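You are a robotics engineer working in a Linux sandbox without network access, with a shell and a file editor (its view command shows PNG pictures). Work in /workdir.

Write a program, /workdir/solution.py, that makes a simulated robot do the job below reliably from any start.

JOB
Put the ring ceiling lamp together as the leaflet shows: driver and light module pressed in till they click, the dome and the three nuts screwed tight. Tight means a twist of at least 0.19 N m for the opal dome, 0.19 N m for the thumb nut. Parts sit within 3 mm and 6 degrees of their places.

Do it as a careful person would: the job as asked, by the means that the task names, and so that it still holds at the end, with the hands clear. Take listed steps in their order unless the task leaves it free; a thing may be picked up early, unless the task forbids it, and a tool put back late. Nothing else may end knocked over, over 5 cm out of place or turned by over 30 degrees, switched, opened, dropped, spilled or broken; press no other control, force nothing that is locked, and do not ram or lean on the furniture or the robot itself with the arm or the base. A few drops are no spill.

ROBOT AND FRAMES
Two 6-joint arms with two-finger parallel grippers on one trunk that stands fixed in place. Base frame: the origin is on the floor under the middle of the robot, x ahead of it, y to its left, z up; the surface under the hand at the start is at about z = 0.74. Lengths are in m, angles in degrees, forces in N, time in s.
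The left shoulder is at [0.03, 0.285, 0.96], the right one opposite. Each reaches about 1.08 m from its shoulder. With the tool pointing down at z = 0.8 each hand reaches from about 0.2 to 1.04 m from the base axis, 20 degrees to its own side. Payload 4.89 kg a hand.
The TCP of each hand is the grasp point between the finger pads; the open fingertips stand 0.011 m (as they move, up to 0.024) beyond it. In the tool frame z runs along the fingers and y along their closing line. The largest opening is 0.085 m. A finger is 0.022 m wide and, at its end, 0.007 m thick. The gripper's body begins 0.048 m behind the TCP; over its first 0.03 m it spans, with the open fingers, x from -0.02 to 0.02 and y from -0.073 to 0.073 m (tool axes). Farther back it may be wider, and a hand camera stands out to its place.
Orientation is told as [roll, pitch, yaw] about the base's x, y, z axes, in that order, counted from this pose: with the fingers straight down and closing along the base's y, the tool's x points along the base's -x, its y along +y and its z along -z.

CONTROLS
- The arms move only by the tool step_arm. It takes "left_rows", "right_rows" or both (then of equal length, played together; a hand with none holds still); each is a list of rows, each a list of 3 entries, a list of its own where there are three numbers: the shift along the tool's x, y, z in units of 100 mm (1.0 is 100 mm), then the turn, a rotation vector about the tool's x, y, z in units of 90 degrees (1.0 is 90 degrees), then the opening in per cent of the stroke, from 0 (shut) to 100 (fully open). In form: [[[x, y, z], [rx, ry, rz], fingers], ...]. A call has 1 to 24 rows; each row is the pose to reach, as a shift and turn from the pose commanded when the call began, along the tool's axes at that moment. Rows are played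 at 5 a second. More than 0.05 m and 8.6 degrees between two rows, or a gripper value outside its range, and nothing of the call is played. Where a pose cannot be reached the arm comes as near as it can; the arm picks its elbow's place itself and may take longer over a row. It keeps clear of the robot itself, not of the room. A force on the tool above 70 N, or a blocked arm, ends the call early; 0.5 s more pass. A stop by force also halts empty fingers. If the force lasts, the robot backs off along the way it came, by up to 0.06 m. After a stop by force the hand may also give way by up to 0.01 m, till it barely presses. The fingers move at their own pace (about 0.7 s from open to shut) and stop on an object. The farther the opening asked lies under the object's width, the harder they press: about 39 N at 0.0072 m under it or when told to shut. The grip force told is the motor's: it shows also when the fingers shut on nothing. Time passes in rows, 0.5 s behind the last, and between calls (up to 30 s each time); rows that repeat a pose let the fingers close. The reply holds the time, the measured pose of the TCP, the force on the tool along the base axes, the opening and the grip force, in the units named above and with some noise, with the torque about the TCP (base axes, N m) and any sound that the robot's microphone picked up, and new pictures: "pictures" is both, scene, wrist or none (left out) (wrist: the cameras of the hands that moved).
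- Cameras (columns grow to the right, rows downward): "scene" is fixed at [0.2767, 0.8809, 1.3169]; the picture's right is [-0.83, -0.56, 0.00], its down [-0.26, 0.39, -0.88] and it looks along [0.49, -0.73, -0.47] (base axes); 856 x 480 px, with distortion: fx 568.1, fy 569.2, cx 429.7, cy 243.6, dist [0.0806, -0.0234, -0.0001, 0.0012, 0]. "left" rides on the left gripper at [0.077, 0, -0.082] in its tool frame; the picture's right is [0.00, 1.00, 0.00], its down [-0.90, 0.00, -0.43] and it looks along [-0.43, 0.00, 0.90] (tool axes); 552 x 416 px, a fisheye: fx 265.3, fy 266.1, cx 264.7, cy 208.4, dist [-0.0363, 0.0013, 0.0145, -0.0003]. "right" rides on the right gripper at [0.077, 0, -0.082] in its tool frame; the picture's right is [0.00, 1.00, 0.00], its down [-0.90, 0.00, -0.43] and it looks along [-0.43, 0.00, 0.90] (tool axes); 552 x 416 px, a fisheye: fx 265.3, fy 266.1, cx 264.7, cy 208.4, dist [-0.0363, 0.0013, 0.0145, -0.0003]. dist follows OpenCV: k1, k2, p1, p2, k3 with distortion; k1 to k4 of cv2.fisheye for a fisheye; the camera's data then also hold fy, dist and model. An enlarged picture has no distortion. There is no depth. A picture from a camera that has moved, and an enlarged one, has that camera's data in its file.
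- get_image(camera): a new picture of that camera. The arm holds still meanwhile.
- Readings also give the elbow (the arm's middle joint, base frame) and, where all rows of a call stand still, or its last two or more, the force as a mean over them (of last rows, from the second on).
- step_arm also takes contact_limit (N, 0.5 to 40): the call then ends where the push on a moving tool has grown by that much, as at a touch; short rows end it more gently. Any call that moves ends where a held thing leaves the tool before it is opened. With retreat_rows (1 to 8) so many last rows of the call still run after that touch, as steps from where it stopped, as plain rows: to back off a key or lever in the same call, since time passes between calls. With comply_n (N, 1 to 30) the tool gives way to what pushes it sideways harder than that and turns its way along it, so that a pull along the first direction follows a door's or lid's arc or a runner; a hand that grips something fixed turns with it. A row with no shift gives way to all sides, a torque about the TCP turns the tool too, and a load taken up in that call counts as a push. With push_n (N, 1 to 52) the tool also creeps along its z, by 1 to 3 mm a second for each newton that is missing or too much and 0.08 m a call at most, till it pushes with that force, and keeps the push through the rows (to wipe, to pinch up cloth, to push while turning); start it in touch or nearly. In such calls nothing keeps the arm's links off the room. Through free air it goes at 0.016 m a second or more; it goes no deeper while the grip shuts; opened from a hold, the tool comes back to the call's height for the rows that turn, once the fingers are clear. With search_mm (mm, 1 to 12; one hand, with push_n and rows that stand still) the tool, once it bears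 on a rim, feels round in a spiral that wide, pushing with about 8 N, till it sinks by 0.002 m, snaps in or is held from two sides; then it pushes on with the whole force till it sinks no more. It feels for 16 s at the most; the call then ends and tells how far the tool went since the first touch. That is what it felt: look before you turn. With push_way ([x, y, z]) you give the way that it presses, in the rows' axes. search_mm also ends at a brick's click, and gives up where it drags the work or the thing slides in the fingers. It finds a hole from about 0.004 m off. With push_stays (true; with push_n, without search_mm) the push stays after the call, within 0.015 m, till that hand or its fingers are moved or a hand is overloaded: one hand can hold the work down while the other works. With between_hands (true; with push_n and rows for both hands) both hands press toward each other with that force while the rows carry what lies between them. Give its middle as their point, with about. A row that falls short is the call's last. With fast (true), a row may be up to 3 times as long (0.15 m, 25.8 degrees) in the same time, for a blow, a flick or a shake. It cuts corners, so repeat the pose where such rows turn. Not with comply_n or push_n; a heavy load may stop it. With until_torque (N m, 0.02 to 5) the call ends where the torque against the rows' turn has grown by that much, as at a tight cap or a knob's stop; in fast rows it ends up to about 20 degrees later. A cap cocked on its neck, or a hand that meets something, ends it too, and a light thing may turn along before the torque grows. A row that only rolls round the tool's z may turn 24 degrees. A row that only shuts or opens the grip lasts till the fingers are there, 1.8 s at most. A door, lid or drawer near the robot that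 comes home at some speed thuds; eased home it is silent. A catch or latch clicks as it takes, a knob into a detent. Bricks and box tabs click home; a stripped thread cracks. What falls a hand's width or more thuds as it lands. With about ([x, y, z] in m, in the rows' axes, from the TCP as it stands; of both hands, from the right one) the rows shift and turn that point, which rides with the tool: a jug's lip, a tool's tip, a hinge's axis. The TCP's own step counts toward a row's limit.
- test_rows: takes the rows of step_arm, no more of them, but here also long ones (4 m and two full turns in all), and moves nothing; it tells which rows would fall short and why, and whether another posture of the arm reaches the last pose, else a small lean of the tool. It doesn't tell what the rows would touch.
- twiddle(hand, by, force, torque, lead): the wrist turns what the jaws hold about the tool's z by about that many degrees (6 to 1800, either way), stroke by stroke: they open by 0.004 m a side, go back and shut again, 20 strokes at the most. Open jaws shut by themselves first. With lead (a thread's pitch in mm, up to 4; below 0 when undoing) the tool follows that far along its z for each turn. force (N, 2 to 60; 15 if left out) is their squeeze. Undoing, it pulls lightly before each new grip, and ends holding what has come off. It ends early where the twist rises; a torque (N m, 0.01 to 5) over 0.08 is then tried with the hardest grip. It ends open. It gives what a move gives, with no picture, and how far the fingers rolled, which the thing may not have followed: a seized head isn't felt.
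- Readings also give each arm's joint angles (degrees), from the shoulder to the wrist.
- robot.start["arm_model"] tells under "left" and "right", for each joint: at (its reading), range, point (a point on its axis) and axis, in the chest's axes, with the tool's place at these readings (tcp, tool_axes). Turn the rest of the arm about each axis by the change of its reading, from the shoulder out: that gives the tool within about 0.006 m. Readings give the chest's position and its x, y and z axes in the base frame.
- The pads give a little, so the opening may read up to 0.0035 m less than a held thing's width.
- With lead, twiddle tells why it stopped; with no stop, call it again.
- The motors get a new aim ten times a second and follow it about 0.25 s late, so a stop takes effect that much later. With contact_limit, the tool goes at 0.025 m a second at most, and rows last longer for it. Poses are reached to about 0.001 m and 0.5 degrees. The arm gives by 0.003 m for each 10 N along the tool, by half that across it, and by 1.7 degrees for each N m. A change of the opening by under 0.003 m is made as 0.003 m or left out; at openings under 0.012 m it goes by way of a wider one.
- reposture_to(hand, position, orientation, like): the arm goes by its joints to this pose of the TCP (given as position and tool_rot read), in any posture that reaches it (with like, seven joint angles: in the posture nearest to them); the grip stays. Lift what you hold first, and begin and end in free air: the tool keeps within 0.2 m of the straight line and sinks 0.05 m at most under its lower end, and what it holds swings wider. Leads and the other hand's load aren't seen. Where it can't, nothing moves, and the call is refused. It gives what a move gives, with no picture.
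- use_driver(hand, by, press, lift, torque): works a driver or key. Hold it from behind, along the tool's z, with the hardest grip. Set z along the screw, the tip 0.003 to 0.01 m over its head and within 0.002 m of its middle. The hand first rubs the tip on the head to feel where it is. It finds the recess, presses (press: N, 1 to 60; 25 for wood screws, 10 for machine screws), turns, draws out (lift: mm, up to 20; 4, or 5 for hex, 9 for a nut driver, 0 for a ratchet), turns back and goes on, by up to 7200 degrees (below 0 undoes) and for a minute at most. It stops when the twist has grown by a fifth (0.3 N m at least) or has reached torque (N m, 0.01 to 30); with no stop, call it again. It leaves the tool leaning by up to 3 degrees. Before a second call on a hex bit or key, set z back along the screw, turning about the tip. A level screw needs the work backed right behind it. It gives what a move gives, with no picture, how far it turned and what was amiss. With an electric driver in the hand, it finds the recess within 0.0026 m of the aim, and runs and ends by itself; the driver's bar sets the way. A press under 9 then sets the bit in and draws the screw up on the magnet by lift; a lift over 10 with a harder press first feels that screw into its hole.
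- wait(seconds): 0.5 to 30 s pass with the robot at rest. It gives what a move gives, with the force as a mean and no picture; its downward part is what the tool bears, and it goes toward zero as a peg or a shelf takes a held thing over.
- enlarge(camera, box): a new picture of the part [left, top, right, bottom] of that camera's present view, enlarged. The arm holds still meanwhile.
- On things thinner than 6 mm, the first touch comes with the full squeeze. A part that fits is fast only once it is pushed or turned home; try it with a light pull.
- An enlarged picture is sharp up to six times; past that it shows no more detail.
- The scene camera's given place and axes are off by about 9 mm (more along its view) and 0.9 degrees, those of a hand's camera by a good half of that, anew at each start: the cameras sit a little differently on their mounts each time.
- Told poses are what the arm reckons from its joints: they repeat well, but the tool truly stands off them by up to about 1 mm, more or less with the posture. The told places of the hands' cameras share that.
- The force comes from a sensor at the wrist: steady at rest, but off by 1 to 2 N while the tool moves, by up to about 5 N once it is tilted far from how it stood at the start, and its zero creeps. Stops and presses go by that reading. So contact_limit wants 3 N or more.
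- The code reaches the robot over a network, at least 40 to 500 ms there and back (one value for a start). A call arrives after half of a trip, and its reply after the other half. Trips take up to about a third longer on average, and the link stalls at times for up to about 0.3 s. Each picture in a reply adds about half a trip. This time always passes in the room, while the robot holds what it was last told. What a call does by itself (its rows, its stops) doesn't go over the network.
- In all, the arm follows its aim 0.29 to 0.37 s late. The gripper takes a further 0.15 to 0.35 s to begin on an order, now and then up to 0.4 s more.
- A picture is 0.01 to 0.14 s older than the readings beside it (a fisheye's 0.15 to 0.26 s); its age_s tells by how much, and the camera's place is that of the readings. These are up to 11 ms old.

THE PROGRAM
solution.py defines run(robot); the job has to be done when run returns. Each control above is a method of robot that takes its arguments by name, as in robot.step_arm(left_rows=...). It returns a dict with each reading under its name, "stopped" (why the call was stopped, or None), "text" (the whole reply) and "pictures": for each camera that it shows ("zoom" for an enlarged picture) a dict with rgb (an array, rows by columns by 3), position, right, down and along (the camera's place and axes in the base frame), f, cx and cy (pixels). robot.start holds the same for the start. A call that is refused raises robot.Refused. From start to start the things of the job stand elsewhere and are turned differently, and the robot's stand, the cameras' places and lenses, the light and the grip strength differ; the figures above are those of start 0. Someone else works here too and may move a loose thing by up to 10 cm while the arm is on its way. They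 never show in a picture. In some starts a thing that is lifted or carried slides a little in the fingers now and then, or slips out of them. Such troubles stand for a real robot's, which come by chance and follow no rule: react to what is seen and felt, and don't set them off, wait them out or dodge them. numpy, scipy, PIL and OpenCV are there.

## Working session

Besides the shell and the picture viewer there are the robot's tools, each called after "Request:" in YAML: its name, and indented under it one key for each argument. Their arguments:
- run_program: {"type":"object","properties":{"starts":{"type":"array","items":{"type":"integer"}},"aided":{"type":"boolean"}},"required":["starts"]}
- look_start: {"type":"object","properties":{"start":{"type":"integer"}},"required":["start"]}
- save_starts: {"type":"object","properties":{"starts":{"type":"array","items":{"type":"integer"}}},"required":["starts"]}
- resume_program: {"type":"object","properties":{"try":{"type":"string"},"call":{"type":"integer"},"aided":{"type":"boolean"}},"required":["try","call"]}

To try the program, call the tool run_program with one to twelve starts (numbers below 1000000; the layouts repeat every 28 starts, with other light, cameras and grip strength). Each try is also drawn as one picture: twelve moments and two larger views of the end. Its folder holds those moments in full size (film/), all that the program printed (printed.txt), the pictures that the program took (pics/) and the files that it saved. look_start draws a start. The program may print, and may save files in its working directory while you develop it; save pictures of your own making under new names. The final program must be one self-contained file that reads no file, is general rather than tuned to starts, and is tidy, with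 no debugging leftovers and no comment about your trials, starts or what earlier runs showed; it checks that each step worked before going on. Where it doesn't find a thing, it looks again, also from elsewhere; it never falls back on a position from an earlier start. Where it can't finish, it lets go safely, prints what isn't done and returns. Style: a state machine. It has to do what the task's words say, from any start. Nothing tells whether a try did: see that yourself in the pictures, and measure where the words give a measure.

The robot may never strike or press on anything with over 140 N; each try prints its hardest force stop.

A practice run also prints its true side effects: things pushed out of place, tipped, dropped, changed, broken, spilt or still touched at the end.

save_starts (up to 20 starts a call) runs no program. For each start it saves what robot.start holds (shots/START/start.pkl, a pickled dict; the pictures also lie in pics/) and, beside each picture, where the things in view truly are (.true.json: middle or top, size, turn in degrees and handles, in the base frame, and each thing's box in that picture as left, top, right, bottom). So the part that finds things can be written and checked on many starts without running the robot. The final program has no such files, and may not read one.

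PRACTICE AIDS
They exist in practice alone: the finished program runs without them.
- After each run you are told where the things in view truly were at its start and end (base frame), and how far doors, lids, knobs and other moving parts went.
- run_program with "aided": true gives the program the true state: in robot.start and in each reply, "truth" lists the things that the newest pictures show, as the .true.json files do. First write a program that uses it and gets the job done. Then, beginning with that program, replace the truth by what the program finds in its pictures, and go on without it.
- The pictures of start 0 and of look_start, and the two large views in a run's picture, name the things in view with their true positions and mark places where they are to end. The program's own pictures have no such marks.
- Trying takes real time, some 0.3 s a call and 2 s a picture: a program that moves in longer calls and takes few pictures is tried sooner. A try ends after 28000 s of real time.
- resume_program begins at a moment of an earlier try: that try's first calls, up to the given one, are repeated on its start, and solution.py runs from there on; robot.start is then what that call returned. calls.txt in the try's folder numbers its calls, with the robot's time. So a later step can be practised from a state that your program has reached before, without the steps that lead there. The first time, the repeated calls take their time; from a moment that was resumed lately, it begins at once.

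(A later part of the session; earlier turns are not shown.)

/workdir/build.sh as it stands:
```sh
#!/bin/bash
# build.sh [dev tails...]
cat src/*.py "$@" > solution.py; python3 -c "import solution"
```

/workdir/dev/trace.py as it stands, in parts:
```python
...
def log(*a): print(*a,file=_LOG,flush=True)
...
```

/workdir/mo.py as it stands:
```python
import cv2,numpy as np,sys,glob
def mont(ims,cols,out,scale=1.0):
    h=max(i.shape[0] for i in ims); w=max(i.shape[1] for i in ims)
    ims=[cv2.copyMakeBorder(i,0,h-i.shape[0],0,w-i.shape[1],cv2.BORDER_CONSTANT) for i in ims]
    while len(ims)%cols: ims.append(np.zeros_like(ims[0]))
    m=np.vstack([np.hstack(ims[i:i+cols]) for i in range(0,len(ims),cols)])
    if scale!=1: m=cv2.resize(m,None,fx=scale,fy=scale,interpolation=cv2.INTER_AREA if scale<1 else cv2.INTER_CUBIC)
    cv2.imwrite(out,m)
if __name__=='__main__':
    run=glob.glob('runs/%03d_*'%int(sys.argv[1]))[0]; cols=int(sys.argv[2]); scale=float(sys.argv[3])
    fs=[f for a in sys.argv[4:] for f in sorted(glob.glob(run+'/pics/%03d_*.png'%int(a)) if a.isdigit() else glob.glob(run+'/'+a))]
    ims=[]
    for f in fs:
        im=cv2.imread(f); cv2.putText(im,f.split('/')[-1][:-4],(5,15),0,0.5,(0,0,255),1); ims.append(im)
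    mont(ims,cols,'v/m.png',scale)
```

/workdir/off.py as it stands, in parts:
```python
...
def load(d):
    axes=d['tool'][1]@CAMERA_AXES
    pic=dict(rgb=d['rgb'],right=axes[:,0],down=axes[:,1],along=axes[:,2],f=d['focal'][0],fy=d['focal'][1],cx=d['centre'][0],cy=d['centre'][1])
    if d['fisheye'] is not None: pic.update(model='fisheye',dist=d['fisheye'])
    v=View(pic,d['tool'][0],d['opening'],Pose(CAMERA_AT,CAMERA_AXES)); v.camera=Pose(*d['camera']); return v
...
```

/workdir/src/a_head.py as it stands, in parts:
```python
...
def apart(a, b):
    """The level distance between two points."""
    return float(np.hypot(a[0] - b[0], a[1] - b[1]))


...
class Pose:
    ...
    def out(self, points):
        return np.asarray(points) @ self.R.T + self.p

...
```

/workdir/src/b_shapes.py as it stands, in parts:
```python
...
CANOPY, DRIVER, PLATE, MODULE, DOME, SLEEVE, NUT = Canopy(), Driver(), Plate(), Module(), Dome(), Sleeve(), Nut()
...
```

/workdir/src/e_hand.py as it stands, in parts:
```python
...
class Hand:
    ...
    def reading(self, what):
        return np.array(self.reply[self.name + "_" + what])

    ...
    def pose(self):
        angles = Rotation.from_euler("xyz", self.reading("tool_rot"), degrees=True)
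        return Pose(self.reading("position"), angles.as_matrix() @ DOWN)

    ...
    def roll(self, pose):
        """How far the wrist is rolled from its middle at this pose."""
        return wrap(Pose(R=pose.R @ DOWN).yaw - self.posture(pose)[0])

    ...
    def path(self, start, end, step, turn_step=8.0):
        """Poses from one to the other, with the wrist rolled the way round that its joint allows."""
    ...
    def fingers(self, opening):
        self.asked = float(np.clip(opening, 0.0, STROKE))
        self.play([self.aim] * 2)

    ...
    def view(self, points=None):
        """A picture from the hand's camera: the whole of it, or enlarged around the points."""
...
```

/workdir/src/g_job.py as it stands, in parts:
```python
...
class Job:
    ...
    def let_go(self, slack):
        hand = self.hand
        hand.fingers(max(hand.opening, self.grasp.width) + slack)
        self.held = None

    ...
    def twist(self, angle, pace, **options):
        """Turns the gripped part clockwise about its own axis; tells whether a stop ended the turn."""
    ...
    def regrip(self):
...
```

```bash
cd /workdir && awk '/^c[0-9]* .*PICK dome/,/TURN/' runs/018_start2/log.txt | grep -v "spot lamp" | cut -c1-150 | head -48
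```

```text
c275 t434 cpu16 PICK dome w85.1
     grasp ('right', '(990.2 -39.5 769.9 l7.7,-29.0 y14.9)', 0.058, False, 'roll -0 stretch 0.790')
     f067 pic281 spot dome (997.6 -37.9 741.1 l-0.0,-0.0 y1.0) sh 1.00 n 90
     f068 pic289 spot_held dome (997.3 -38.0 787.8 l-0.1,-0.3 y1.1) sh 0.92 n 71 held (7.2 0.5 27.6 l-0.2,29.9 y14.0)
c289 t462 cpu16 SET_DOWN dome w58.1
     f069 pic292 spot_held dome (739.5 -79.8 760.8 l0.7,-1.3 y1.0) sh 0.87 n 70 held (6.9 0.6 27.1 l-0.2,28.3 y14.0)
     c295 r con4 p[733.2, -81.6, 770.4] F[-0.1, 0.6, 2.3] T[-0.08, -0.01, 0.03] w58.1 g26 row 6 (right hand): CONTACT 
c297 t476 cpu17 CHOOSE dome w74.9
c297 t476 cpu17 LOOK dome w74.9 [dome (740.0 -80.0 740.2 l0.0,0.0 y1.0)]
     f070 pic304 spot dome (740.3 -79.5 740.4 l-0.0,0.0 y1.1) sh 1.00 n 90
c304 t489 cpu17 PICK dome w85.1
     grasp ('left', '(740.3 -79.5 775.7 l0.0,-0.0 y-28.9)', 0.058, True, 'roll -1 stretch 0.737')
     f071 pic307 spot dome (740.4 -79.4 740.4 l-0.0,0.0 y1.6) sh 1.00 n 90
     f072 pic314 spot_held dome (740.5 -79.6 786.3 l-0.4,-0.3 y1.8) sh 0.89 n 70 held (-0.3 -0.1 34.2 l0.3,-0.6 y-30.6)
c314 t504 cpu17 ALIGN dome w57.7
     f073 pic318 spot_held dome (843.6 136.0 885.1 l-4.3,-5.7 y173.3) sh 1.00 n 68 held (2.4 -0.1 25.5 l0.3,7.1 y-30.4)
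     lamp (842.5 138.6 740.2 l0.0,0.0 y-67.0)
c319 t512 cpu18 LOWER dome w57.0
     f075 pic323 spot_held dome (842.1 138.1 793.0 l-0.1,0.0 y172.9) sh 1.00 n 68 held (2.5 -0.2 25.5 l0.3,7.2 y-30.1)
     c326 l con6 p[842.7, 137.6, 804.0] F[0.9, -0.3, 2.0] T[0.1, 0.09, -0.01] w57.0 g25 row 7: CONTACT 
c326 t526 cpu18 TURN dome w57.0
c346 t565 cpu18 PICK dome w85.1
     grasp ('left', '(899.5 359.4 775.5 l0.0,-0.0 y-0.2)', 0.058, True, 'roll -5 stretch 0.734')
     f078 pic349 spot dome (899.7 359.6 740.5 l-0.0,0.0 y-0.3) sh 1.00 n 90
     f079 pic358 spot_held dome (899.8 359.3 785.6 l-0.1,-0.4 y-0.1) sh 1.00 n 70 held (-0.1 -0.1 34.6 l0.2,-0.3 y-0.1)
c358 t582 cpu18 ALIGN dome w57.7
     f080 pic362 spot_held dome (841.7 139.8 876.9 l-0.3,-0.6 y142.9) sh 0.71 n 69 held (-0.9 -0.2 33.4 l-0.1,0.6 y-0.2)
     lamp (844.6 139.0 740.2 l0.0,0.0 y-68.5)
c363 t589 cpu19 LOWER dome w57.0
     f082 pic367 spot_held dome (845.5 139.1 795.3 l0.5,0.3 y141.5) sh 1.00 n 67 held (-0.2 -0.1 30.6 l0.0,-0.5 y-0.3)
     c370 l con6 p[844.6, 139.0, 809.1] F[-0.7, 0.6, 1.4] T[-0.24, -0.08, -0.04] w57.0 g24 row 7: CONTACT 
c370 t602 cpu19 TURN dome w57.0
```

```bash
cd /workdir && awk '/^c326 .*TURN dome/,/^c346 /' runs/018_start2/log.txt | grep -v "spot lamp" | cut -c1-170 | head -20;  awk '/^c370 .*TURN dome/,/INSPECT/' runs/018_start2/log.txt | cut -c1-150 | grep " l " | head; for s in 0 1 4 5 6 7 8 10 11; do echo -n "$s: "; grep "TIGHTEN" -A1 runs/018_start$s/log.txt | grep -o "turned [0-9]*\|T\[[^]]*\] w[0-9.]* g[0-9]* row [0-9]*" | sed 's/T\[.*, / /; s/\] w[0-9.]*//; s/turned //; s/row /r/' | tr '\n' ' '; echo; done
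```

```text
c326 t526 cpu18 TURN dome w57.0
     c327 l pus6,unt0.15 p[844.3, 138.9, 803.9] F[6.4, 1.2, -0.2] T[-0.1, -0.21, -0.04] w57.7 g25 row 4: TORQUE 
c332 t543 cpu18 ALIGN dome w57.7
c332 t543 cpu18 SET_DOWN dome w57.7
     f076 pic335 spot_held dome (898.8 360.3 761.1 l0.2,0.7 y7.1) sh 1.00 n 69 held (2.3 -0.1 25.5 l0.1,6.7 y143.1)
     c338 l con4 p[900.1, 359.6, 766.3] F[0.5, 0.5, 1.9] T[-0.08, 0.0, 0.02] w57.7 g25 row 8: CONTACT 
c340 t556 cpu18 CHOOSE dome w73.8
c340 t556 cpu18 LOOK dome w73.8 [dome (900.0 360.0 740.2 l-0.0,0.0 y7.3)]
     f077 pic346 spot dome (899.5 359.4 740.3 l-0.0,-0.0 y-0.2) sh 1.00 n 90
c346 t565 cpu18 PICK dome w85.1
     c371 l pus6,unt0.15 p[845.2, 138.9, 808.0] F[0.3, 0.2, 2.3] T[-0.01, -0.03, -0.01] w57.0 g24 row 20: TORQUE 
     c386 l con6 p[844.7, 138.9, 809.0] F[-0.5, 0.1, 1.0] T[-0.07, -0.15, 0.01] w57.0 g24 row 7: CONTACT 
     c387 l pus6,unt0.15 p[844.8, 139.0, 807.8] F[-0.2, 0.1, 5.0] T[0.01, 0.05, 0.06] w57.0 g25  
     c388 l pus6,unt0.15 p[844.3, 138.7, 806.8] F[-0.8, 0.3, 4.8] T[-0.03, -0.01, 0.04] w57.0 g25  
     c396 l pus6,unt0.15 p[845.1, 139.1, 810.3] F[0.4, 0.3, 2.0] T[0.0, 0.05, -0.01] w58.1 g26 row 20: TORQUE 
     c404 l pus5,unt0.29000000000000004 p[844.6, 139.1, 809.6] F[-1.0, 0.1, 4.4] T[0.03, 0.07, 0.05] w57.7 g25  
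     c415 l pus6,unt0.15 p[844.7, 138.8, 809.8] F[1.7, 1.3, 1.3] T[-0.07, -0.08, -0.24] w58.1 g25 row 5: TORQUE 
     c426 l pus5,unt0.29000000000000004 p[844.7, 139.4, 809.8] F[-0.2, 0.5, 1.8] T[0.01, 0.01, -0.33] w58.1 g26 row 4: TORQUE 
0: 527  -0.08 g39 r3 2177  -0.13 g39 r3 2167  -0.22 g39 r15 2175  -0.17 g39 r4 
1: 381 522  -0.08 g27 r4 2182  -0.08 g28 r6 2166  -0.12 g27 r7 
4: 524  -0.11 g24 r4 2170  -0.09 g24 r5 2167  -0.2 g25 r12 
5: 525  -0.11 g32 r4 2176  -0.13 g32 r12 2186  -0.14 g32 r5 2176  -0.07 g32 r16 
6: 524  -0.08 g24 r4 2168  -0.15 g25 r12 2164  -0.14 g25 r8 2166  -0.17 g25 r9 
7: 523  -0.09 g26 r4 2174  -0.11 g25 r13 2173  -0.13 g26 r16 2170  -0.15 g26 r12 
8: 526  -0.25 g32 r4 2182  -0.11 g31 r5 2174  -0.11 g32 r8 2176  -0.12 g32 r8 
10: 523  -0.08 g27 r4 2177  -0.14 g27 r3 2167  -0.16 g26 r10 
11: 524  -0.1 g26 r4 2169  -0.18 g27 r12 2169  -0.17 g27 r8 2165  -0.18 g27 r7 
```

```bash
cd /workdir && grep "INSPECT nut" runs/018_start6/log.txt | head -2; cat > dev/x2.py <<'EOF'

def hook(job,name):
    hand,step=job.left,job.step
    stud=job.bench.lamp.pose.out(step.seat.p)
    def nut():
        r=job.robot.get_image(camera='left')
        t=min((t for t in r['truth'] if 'nut' in str(t.get('name',''))),key=lambda t:apart(t['middle'],stud)) if 'truth' in r else None
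        return {k:v for k,v in t.items() if k in('turn','middle','turn_deg','turned')} or t
    def tz():
        hand.reply=job.robot.wait(seconds=0.5); return hand.reading('torque')[2]
    job.snug=True; job.regrip()
    log('start',nut(),tz(),hand.reading('gripper_force'))
    r0=hand.roll(hand.pose)
    for sign,n,d in ((1,8,1.5),(-1,6,6),(1,30,2.0)):
        for k in range(n):
            job.twist(sign*d,3.0)
            a=hand.reading('torque')[2]
            log('roll %.1f T %.2f %.2f w%.1f'%(r0-hand.roll(hand.pose),a,tz(),hand.opening*1000),nut())
    job.let_go(.01); log(nut())
    return 'END'
EOF
./build.sh dev/trace.py dev/x2.py; rm -f log.txt; python3 -c "
import json,glob
print(json.load(open(glob.glob('shots/0/**/*left*.true.json',recursive=True)[0])).__repr__()[:400])"
```

```text
c520 t791 cpu22 INSPECT nut turned 2200 w36.4
c638 t984 cpu25 INSPECT nut turned 2185 w36.0
{'time_s': 0.0, 'things': [{'name': 'lamp canopy', 'centre': [0.858, 0.103, 0.796], 'size': [0.17, 0.17, 0.112], 'yaw': -90.0, 'tilt': 0, 'foot_top_z': [0.74, 0.852], 'box': [189, 264, 273, 355]}, {'name': 'cover plate', 'centre': [1.029, 0.33, 0.748], 'size': [0.168, 0.169, 0.017], 'yaw': -92.0, 'tilt': 0, 'foot_top_z': [0.74, 0.757], 'box': [293, 315, 359, 358]}, {'name': 'small light ring', 'ce
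```

```bash
cd /workdir && sed -i "s/t\['middle'\]/t['centre']/; s/return {k:v for k,v in t.items() if k in('turn','middle','turn_deg','turned')} or t/return t['yaw']/" dev/x2.py && ./build.sh dev/trace.py dev/x2.py; rm -f log.txt; echo "018_start6 520" > resume.txt
```

```text
(no output)
```

Request:
resume_program:
  try: "018_start6"
  call: 520
  aided: true

```text
start 6: the program ran to its end; ended at 900 s after 143 calls; force stops 0; side effects: none; picture: runs/019_start6/film.png
truly, at the start (base frame, m): lamp canopy middle [0.747, 0.167, 0.796], turned 3.0 degrees; cover plate middle [0.847, 0.373, 0.748], turned -90.0 degrees; small light ring middle [0.715, 0.621, 0.754], turned -1.0 degrees; large light ring middle [0.683, -0.194, 0.754], turned 174.0 degrees; spacer sleeve middle [0.574, 0.345, 0.753], turned -125.0 degrees; spacer sleeve middle [0.615, 0.405, 0.753], turned 23.0 degrees; spacer sleeve middle [0.874, 0.228, 0.753], turned 89.0 degrees; lamp driver middle [0.594, 0.104, 0.75], turned -159.0 degrees; light module middle [0.616, 0.184, 0.752], turned -77.0 degrees; opal dome middle [0.893, 0.119, 0.76], turned -28.0 degrees; thumb nut middle [0.531, 0.283, 0.749], turned -78.0 degrees; thumb nut middle [0.701, -0.011, 0.749], turned -95.0 degrees; thumb nut middle [0.654, 0.013, 0.749], turned -58.0 degrees
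truly, at the end (base frame, m): lamp canopy middle [0.747, 0.167, 0.796], turned 3.0 degrees; cover plate middle [0.746, 0.166, 0.776], turned -118.0 degrees; small light ring middle [0.746, 0.167, 0.786], turned 3.0 degrees; large light ring middle [0.746, 0.167, 0.834], turned -117.0 degrees; spacer sleeve middle [0.805, 0.137, 0.807], turned -152.0 degrees; spacer sleeve middle [0.692, 0.131, 0.807], turned 42.0 degrees; spacer sleeve middle [0.744, 0.233, 0.807], turned 2.0 degrees; opal dome middle [0.747, 0.167, 0.793], turned -123.0 degrees; thumb nut middle [0.531, 0.283, 0.749], turned -78.0 degrees; thumb nut middle [0.744, 0.233, 0.851], turned 53.0 degrees; thumb nut middle [0.654, 0.013, 0.749], turned -58.0 degrees; leaflet middle [1.044, 0.15, 0.873], turned -90.0 degrees
Not done: nut, nut, nut
done 9 t900 cpu1
```

```bash
cd /workdir && grep "^start\|^roll\|^[0-9]" runs/019_start6/log.txt | sed 's/roll //' | paste - - - | cut -c1-150
```

```text
start 59.0 0.03 24.9	1.2 T 0.19 0.11 w24.8 58.0	2.5 T 0.17 0.10 w24.8 58.0
4.0 T 0.17 0.10 w24.8 58.0	5.3 T 0.15 0.07 w24.8 58.0	7.2 T 0.14 0.08 w24.8 57.0
8.5 T 0.14 0.05 w24.8 57.0	10.3 T 0.07 0.04 w24.8 57.0	11.7 T 0.10 0.04 w24.8 57.0
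6.4 T -0.14 -0.05 w24.8 63.0	0.0 T -0.12 -0.05 w24.8 69.0	-5.8 T -0.09 -0.05 w24.8 75.0
-11.8 T -0.07 -0.03 w24.8 81.0	-18.0 T -0.05 -0.02 w24.8 87.0	-18.4 T -0.04 -0.02 w24.8 87.0
-16.5 T 0.09 0.04 w24.8 85.0	-14.5 T 0.06 0.03 w24.8 84.0	-12.6 T 0.06 0.03 w24.8 82.0
-10.4 T 0.08 0.03 w24.8 80.0	-8.3 T 0.10 0.01 w24.8 78.0	-6.4 T 0.09 0.06 w24.8 77.0
-4.5 T 0.10 0.04 w24.8 76.0	-2.4 T 0.08 0.05 w24.8 75.0	-0.3 T 0.11 0.05 w24.5 75.0
1.6 T 0.09 0.05 w24.8 74.0	3.5 T 0.10 0.06 w24.8 72.0	5.5 T 0.08 0.06 w24.8 72.0
7.4 T 0.11 0.06 w24.8 71.0	9.3 T 0.09 0.06 w24.8 71.0	11.3 T 0.14 0.05 w24.8 69.0
13.3 T 0.16 0.08 w24.8 69.0	15.5 T 0.14 0.07 w24.8 67.0	17.4 T 0.13 0.05 w24.8 65.0
19.3 T 0.14 0.07 w24.8 65.0	21.2 T 0.16 0.06 w24.8 63.0	23.2 T 0.13 0.07 w24.8 62.0
25.4 T 0.16 0.07 w24.5 62.0	27.3 T 0.19 0.09 w24.5 61.0	29.2 T 0.17 0.07 w24.5 60.0
31.1 T 0.19 0.09 w24.5 59.0	33.3 T 0.21 0.09 w24.5 57.0	35.2 T 0.22 0.08 w24.5 56.0
37.0 T 0.23 0.10 w24.5 55.0	39.2 T 0.25 0.13 w24.8 54.0	41.1 T 0.24 0.11 w24.8 53.0
53.0		
```

```bash
cd /workdir && grep -l crack runs/018_*/log.txt; cat > dev/x2.py <<'EOF'

def hook(job,name):
    hand,step=job.left,job.step
    stud=job.bench.lamp.pose.out(step.seat.p)
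    def nut():
        r=job.robot.get_image(camera='left')
        t=min((t for t in r['truth'] if step.shape.name in str(t.get('name',''))),key=lambda t:apart(t['centre'],stud))
        return t['yaw']
    def grip():
        job.snug=True; job.regrip()
    grip(); log('X start',nut(),hand.reading('gripper_force'))
    for angle,pace in ((24,3),(24,8),(46,23),(92,23)):
        job.twist(angle,pace,push_n=4); a=hand.reading('torque')[2]
        log('X plain',angle,pace,'T',a,nut(),[l for l in hand.reply['text'].split('\n') if 'heard' in l])
    for T in (.12,.16,.19,.22,.26,.3):
        grip(); job.twist(30,8); job.twist(-75,8); a=nut()
        job.twist(100,1.5,until_torque=T); b=nut()
        log('X until',T,a,'->',b,bool(hand.reply['stopped']),hand.reading('torque')[2])
    for T in (.19,.3):
        grip(); job.twist(30,8); job.twist(-75,8); a=nut()
        r=hand.reply=job.robot.twiddle(hand='left',by=120,torque=T,lead=1); hand.aim=hand.pose; hand.asked=hand.opening
        log('X twiddle',T,a,'->',nut(),r['stopped'],r['text'][:200].replace('\n',' '))
    return 'END'
EOF
./build.sh dev/trace.py dev/x2.py; rm -f log.txt
```

```text
(no output)
```

Request:
resume_program:
  try: "018_start6"
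  call: 520
  aided: true

```text
start 6: the program ran to its end; ended at 1020 s after 119 calls; force stops 0; side effects: none; picture: runs/020_start6/film.png
truly, at the start (base frame, m): lamp canopy middle [0.747, 0.167, 0.796], turned 3.0 degrees; cover plate middle [0.847, 0.373, 0.748], turned -90.0 degrees; small light ring middle [0.715, 0.621, 0.754], turned -1.0 degrees; large light ring middle [0.683, -0.194, 0.754], turned 174.0 degrees; spacer sleeve middle [0.574, 0.345, 0.753], turned -125.0 degrees; spacer sleeve middle [0.615, 0.405, 0.753], turned 23.0 degrees; spacer sleeve middle [0.874, 0.228, 0.753], turned 89.0 degrees; lamp driver middle [0.594, 0.104, 0.75], turned -159.0 degrees; light module middle [0.616, 0.184, 0.752], turned -77.0 degrees; opal dome middle [0.893, 0.119, 0.76], turned -28.0 degrees; thumb nut middle [0.531, 0.283, 0.749], turned -78.0 degrees; thumb nut middle [0.701, -0.011, 0.749], turned -95.0 degrees; thumb nut middle [0.654, 0.013, 0.749], turned -58.0 degrees
truly, at the end (base frame, m): lamp canopy middle [0.747, 0.167, 0.796], turned 3.0 degrees; cover plate middle [0.746, 0.166, 0.776], turned -118.0 degrees; small light ring middle [0.746, 0.167, 0.786], turned 3.0 degrees; large light ring middle [0.746, 0.167, 0.834], turned -117.0 degrees; spacer sleeve middle [0.805, 0.137, 0.807], turned -152.0 degrees; spacer sleeve middle [0.692, 0.131, 0.807], turned 42.0 degrees; spacer sleeve middle [0.743, 0.233, 0.807], turned 2.0 degrees; opal dome middle [0.747, 0.167, 0.793], turned -123.0 degrees; thumb nut middle [0.531, 0.283, 0.749], turned -78.0 degrees; thumb nut middle [0.744, 0.233, 0.851], turned 49.0 degrees; thumb nut middle [0.654, 0.013, 0.749], turned -58.0 degrees; leaflet middle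 [1.044, 0.15, 0.873], turned -90.0 degrees
Not done: nut, nut, nut
done 9 t1020 cpu1
```

```bash
cd /workdir && grep "^X\|Error" runs/020_start6/log.txt | cut -c1-260; grep "INSPECT nut" runs/018_start0/log.txt
```

```text
X start 59.0 25.1
X plain 24 3 T 0.15 58.0 []
X plain 24 8 T 0.25 49.0 []
X plain 46 23 T 0.22 47.0 []
X plain 92 23 T 0.21 46.0 []
X until 0.12 49.0 -> 49.0 True -0.22
X until 0.16 93.0 -> 54.0 True -0.08
X until 0.19 102.0 -> 54.0 True -0.09
X until 0.22 101.0 -> 51.0 False 0.21
X until 0.26 94.0 -> 50.0 False 0.27
X until 0.3 93.0 -> 50.0 False 0.23
X twiddle 0.19 96.0 -> 59.0 the twist at the wrist rose to the torque asked for clock: 997.6 left_position: [0.7437, 0.2329, 0.8708] left_tool_rot: [0.2, 0.3, 127.2] left_force: [0.8, 0.3, -0.4] left_mean force: [0.63, 0.29, -0.21] left_torque: [-0.05, 0.13, -
X twiddle 0.3 104.0 -> 49.0 None clock: 1019.6 left_position: [0.7434, 0.2329, 0.8702] left_tool_rot: [-0.6, 0.2, 51.2] left_force: [0.4, 0.5, -0.2] left_mean force: [0.78, 0.1, -0.3] left_torque: [-0.06, 0.09, -0.02] left_opening: 0
c742 t1181 cpu38 INSPECT nut turned 2184 w35.7
c864 t1394 cpu40 INSPECT nut turned 2208 w36.5
c962 t1556 cpu42 INSPECT nut turned 2185 w36.5
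```

```bash
cd /workdir && grep "INSPECT nut\|INSPECT dome" runs/016_start3/log.txt; grep "INSPECT dome" runs/018_start6/log.txt; cat > dev/x2.py <<'EOF'

def hook(job,name):
    hand,step=job.left,job.step
    stud=job.bench.lamp.pose.out(step.seat.p)
    def nut():
        r=job.robot.get_image(camera='left')
        t=min((t for t in r['truth'] if step.shape.name in str(t.get('name',''))),key=lambda t:apart(t['centre'],stud))
        return t['yaw'],[t['yaw'] for t in r['truth'] if 'canopy' in t['name']]
    def grip():
        job.snug=True; job.regrip()
    heard=lambda:[l for l in hand.reply['text'].split('\n') if 'heard' in l]
    grip(); log('X start',nut(),hand.reading('gripper_force'))
    for angle,pace in ((8,4),(8,4),(14,7)) if step.shape is DOME else ((24,8),(24,8),(92,23)):
        job.twist(angle,pace,push_n=4); a=hand.reading('torque')[2]
        log('X plain',angle,pace,'T',a,nut(),heard())
    job.twist(-(90 if step.shape is DOME else 75),8); log('X undone',nut())
    for k in range(15):
        job.twist(6,3,push_n=4); a=hand.reading('torque')[2]
        log('X step T',a,nut(),heard())
    return 'END'
EOF
./build.sh dev/trace.py dev/x2.py; rm -f log.txt; echo "016_start3 528" > resume.txt
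```

```text
c232 t352 cpu10 INSPECT dome turned 529 w64.0
c527 t797 cpu20 INSPECT nut turned 2180 w36.9
c652 t1011 cpu22 INSPECT nut turned 2184 w35.9
c756 t1178 cpu25 INSPECT nut turned 2173 w35.9
c213 t333 cpu12 INSPECT dome turned 531 w63.9
```

```bash
cd /workdir && echo "016_start3 527" > resume.txt
```

```text
(no output)
```

Request:
resume_program:
  try: "016_start3"
  call: 527
  aided: true

```text
start 3: the program ran to its end; ended at 830 s after 43 calls; force stops 0; side effects: ringlamp nut1 is still touched; picture: runs/021_start3/film.png
truly, at the start (base frame, m): lamp canopy middle [0.677, 0.142, 0.796], turned -86.0 degrees; cover plate middle [0.847, 0.341, 0.748], turned -93.0 degrees; small light ring middle [0.595, 0.546, 0.754], turned -67.0 degrees; large light ring middle [0.717, -0.311, 0.754], turned 168.0 degrees; spacer sleeve middle [0.509, 0.385, 0.753], turned 99.0 degrees; spacer sleeve middle [0.622, -0.05, 0.753], turned -118.0 degrees; spacer sleeve middle [0.667, 0.281, 0.753], turned 61.0 degrees; lamp driver middle [0.498, 0.289, 0.75], turned 139.0 degrees; light module middle [0.843, 0.183, 0.752], turned -4.0 degrees; opal dome middle [0.833, -0.022, 0.76], turned -125.0 degrees; thumb nut middle [0.606, 0.341, 0.749], turned 164.0 degrees; thumb nut middle [0.899, 0.167, 0.749], turned -149.0 degrees; thumb nut middle [0.908, -0.033, 0.749], turned 117.0 degrees
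truly, at the end (base frame, m): lamp canopy middle [0.677, 0.142, 0.796], turned -86.0 degrees; cover plate middle [0.677, 0.141, 0.776], turned -85.0 degrees; small light ring middle [0.676, 0.142, 0.786], turned -86.0 degrees; large light ring middle [0.678, 0.142, 0.834], turned 154.0 degrees; spacer sleeve middle [0.64, 0.197, 0.807], turned 28.0 degrees; spacer sleeve middle [0.648, 0.083, 0.807], turned -24.0 degrees; spacer sleeve middle [0.743, 0.146, 0.807], turned 72.0 degrees; opal dome middle [0.677, 0.142, 0.793], turned -141.0 degrees; thumb nut middle [0.743, 0.147, 0.851], turned -17.0 degrees; thumb nut middle [0.899, 0.167, 0.749], turned -149.0 degrees; thumb nut middle [0.908, -0.033, 0.749], turned 117.0 degrees; leaflet middle [1.059, 0.104, 0.873], turned -92.0 degrees
Not done: nut, nut, nut
done 9 t830 cpu0
```

```bash
cd /workdir && grep "^X\|Error" runs/021_start3/log.txt | cut -c3-80 | paste - - ; echo "016_start3 232" > resume.txt
```

```text
start (-6.0, [-86.0]) 42.8	plain 24 8 T 0.13 (-11.0, [-86.0]) []
plain 24 8 T 0.29 (-15.0, [-86.0]) []	plain 92 23 T 0.33 (-21.0, [-86.0]) []
undone (46.0, [-86.0])	step T 0.02 (41.0, [-86.0]) []
step T 0.08 (35.0, [-86.0]) []	step T 0.06 (29.0, [-86.0]) []
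step T 0.1 (23.0, [-86.0]) []	step T 0.08 (17.0, [-86.0]) []
step T 0.14 (11.0, [-86.0]) []	step T 0.18 (6.0, [-86.0]) []
step T 0.22 (1.0, [-86.0]) []	step T 0.25 (-4.0, [-86.0]) []
step T 0.32 (-9.0, [-86.0]) []	step T 0.37 (-14.0, [-86.0]) []
step T 0.36 (-15.0, [-86.0]) []	step T 0.32 (-16.0, [-86.0]) []
step T 0.35 (-16.0, [-86.0]) []	step T 0.24 (-17.0, [-86.0]) []
```

Request:
resume_program:
  try: "016_start3"
  call: 232
  aided: true

```text
start 3: the program ran to its end; ended at 391 s after 47 calls; force stops 0; side effects: ringlamp dome is still touched; picture: runs/022_start3/film.png
truly, at the start (base frame, m): lamp canopy middle [0.677, 0.142, 0.796], turned -86.0 degrees; cover plate middle [0.847, 0.341, 0.748], turned -93.0 degrees; small light ring middle [0.595, 0.546, 0.754], turned -67.0 degrees; large light ring middle [0.717, -0.311, 0.754], turned 168.0 degrees; spacer sleeve middle [0.509, 0.385, 0.753], turned 99.0 degrees; spacer sleeve middle [0.622, -0.05, 0.753], turned -118.0 degrees; spacer sleeve middle [0.667, 0.281, 0.753], turned 61.0 degrees; lamp driver middle [0.498, 0.289, 0.75], turned 139.0 degrees; light module middle [0.843, 0.183, 0.752], turned -4.0 degrees; opal dome middle [0.833, -0.022, 0.76], turned -125.0 degrees; thumb nut middle [0.606, 0.341, 0.749], turned 164.0 degrees; thumb nut middle [0.899, 0.167, 0.749], turned -149.0 degrees; thumb nut middle [0.908, -0.033, 0.749], turned 117.0 degrees
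truly, at the end (base frame, m): lamp canopy middle [0.676, 0.144, 0.796], turned -108.0 degrees; cover plate middle [0.676, 0.143, 0.776], turned -109.0 degrees; small light ring middle [0.595, 0.546, 0.754], turned -67.0 degrees; large light ring middle [0.717, -0.311, 0.754], turned 168.0 degrees; spacer sleeve middle [0.509, 0.385, 0.753], turned 99.0 degrees; spacer sleeve middle [0.622, -0.05, 0.753], turned -118.0 degrees; spacer sleeve middle [0.667, 0.281, 0.753], turned 61.0 degrees; opal dome middle [0.676, 0.144, 0.793], turned -175.0 degrees; thumb nut middle [0.606, 0.341, 0.749], turned 164.0 degrees; thumb nut middle [0.899, 0.167, 0.749], turned -149.0 degrees; thumb nut middle [0.908, -0.033, 0.749], turned 117.0 degrees; leaflet middle [1.059, 0.104, 0.873], turned -92.0 degrees
Not done: dome, small ring, sleeve, sleeve, sleeve, large ring, nut, nut, nut
done 3 t391 cpu0
```

```bash
cd /workdir && grep "^X\|Error" runs/022_start3/log.txt | cut -c3-80 | paste - -
```

```text
start (-141.0, [-86.0]) 42.8	plain 8 4 T 0.37 (-148.0, [-86.0]) []
plain 8 4 T 0.38 (-153.0, [-86.0]) []	plain 14 7 T 0.86 (-159.0, [-92.0]) []
undone (-93.0, [-92.0])	step T 0.04 (-98.0, [-92.0]) []
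step T 0.04 (-104.0, [-92.0]) []	step T 0.05 (-110.0, [-92.0]) []
step T 0.04 (-116.0, [-92.0]) []	step T 0.04 (-122.0, [-92.0]) []
step T 0.04 (-129.0, [-92.0]) []	step T 0.11 (-134.0, [-92.0]) []
step T 0.19 (-140.0, [-92.0]) []	step T 0.23 (-146.0, [-92.0]) []
step T 0.34 (-152.0, [-92.0]) []	step T 0.36 (-158.0, [-92.0]) []
step T 0.95 (-161.0, [-94.0]) []	step T 0.95 (-166.0, [-100.0]) []
step T 0.86 (-171.0, [-104.0]) []	step T 0.77 (-175.0, [-108.0]) []
```

```bash
cd /workdir && cat off.py
python3 - <<'EOF'
import cv2,glob
from mo import mont
def r(s,c): 
    im=cv2.imread(glob.glob('runs/018_start%d/pics/%03d_*.png'%(s,c))[0]); return cv2.resize(im[176:376,176:376],None,fx=2,fy=2,interpolation=cv2.INTER_CUBIC)
mont([r(2,908),r(2,912),r(1,672)],3,'v/m.png',1)
EOF
```

```text
from solution import *
import pickle,json,time,sys,collections,glob
from mo import mont
NAMES={'canopy':'lamp canopy','driver':'lamp driver','cover plate':'cover plate','light module':'light module','dome':'opal dome','small ring':'small light ring','large ring':'large light ring','sleeve':'spacer sleeve','nut':'thumb nut'}
ALLS=[CANOPY,DRIVER,PLATE,MODULE,DOME,SLEEVE,NUT,SMALL_RING,LARGE_RING]
def load(d):
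    axes=d['tool'][1]@CAMERA_AXES
    pic=dict(rgb=d['rgb'],right=axes[:,0],down=axes[:,1],along=axes[:,2],f=d['focal'][0],fy=d['focal'][1],cx=d['centre'][0],cy=d['centre'][1])
    if d['fisheye'] is not None: pic.update(model='fisheye',dist=d['fisheye'])
    v=View(pic,d['tool'][0],d['opening'],Pose(CAMERA_AT,CAMERA_AXES)); v.camera=Pose(*d['camera']); return v
def paint(ch):
    im=np.zeros(ch.seen.shape+(3,),np.uint8); im[ch.bare]=(120,150,160); im[ch.dark]=(60,30,30); im[ch.white]=255; im[ch.brass]=(0,180,255); return imTraceback (most recent call last):
  File "<stdin>", line 5, in <module>
  File "<stdin>", line 4, in r
IndexError: list index out of range
```

View /workdir/v/m.png

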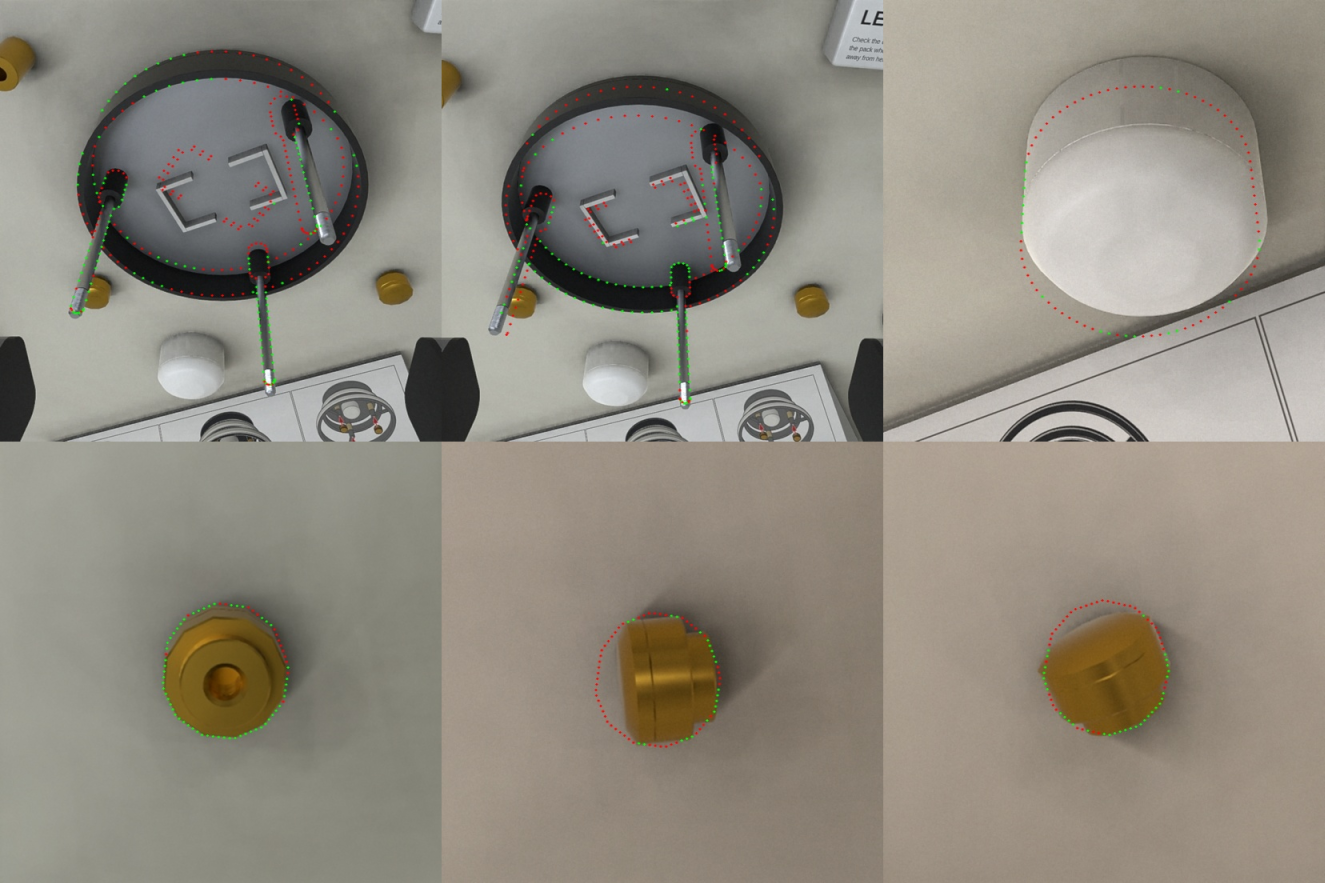

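```bash
cd /workdir && ls runs/018_start2/pics | wc -l; ls runs/018_start2/pics | tail -6;  ls runs/018_start2/pics | head -4; python3 -c "
import pickle; v=pickle.load(open('runs/018_start2/views.pkl','rb')); print(len(v),[d['call'] for d in v][-5:])"; df -h /workdir | tail -1
```

```text
426
991_left.json
991_left.png
994_left.json
994_left.png
997_left.json
997_left.png
000_left.json
000_left.png
000_right.json
000_right.png
210 [1020, 1025, 1026, 1029, 1030]
/dev/vda        252G  2.9G   79G   4% /
```

```bash
cd /workdir && ls runs/018_start2/pics | grep "^9[01].*png" | tr '\n' ' '; python3 -c "
import pickle; v=pickle.load(open('runs/018_start2/views.pkl','rb')); print([d['call'] for d in v if 895<d['call']<920])";  ls runs/018_start1/pics | grep "^6[67].*png" | tr '\n' ' '
```

```text
915_zoom.png 919_left.png [899, 902, 907, 908, 911, 912, 915, 918]
```

```bash
cd /workdir && cat >> off.py <<'EOF'
import os
def views(run):
    """call -> dict with rgb loaded lazily"""
    vs=pickle.load(open('runs/%s/views.pkl'%run,'rb'))
    fs=sorted((f for f in glob.glob('runs/%s/pics/*.png'%run) if int(os.path.basename(f).split('_')[0])>0),key=lambda f:int(os.path.basename(f).split('_')[0]))
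    fs=fs[len(fs)-len(vs):]
    for d,f in zip(vs,fs): d['file']=f
    return {d['call']:d for d in vs}
def vload(d):
    d=dict(d); d['rgb']=cv2.imread(d['file'])[:,:,::-1]; return load(d)
EOF
./build.sh dev/common.py; python3 - <<'EOF'
from off import *
v2,v1=views('018_start2'),views('018_start1')
print([(c,v2[c]['file'][-14:]) for c in list(v2)[:3]+[908,912]])
def r(d): 
    im=cv2.imread(d['file']); return cv2.resize(im[176:376,176:376],None,fx=2,fy=2,interpolation=cv2.INTER_CUBIC)
mont([r(v2[908]),r(v2[912]),r(v1[672])],3,'v/m.png',1)
EOF
```

```text
[(4, 's/005_left.png'), (7, 's/009_left.png'), (10, 's/013_left.png'), (908, 's/972_zoom.png'), (912, 's/976_zoom.png')]
```

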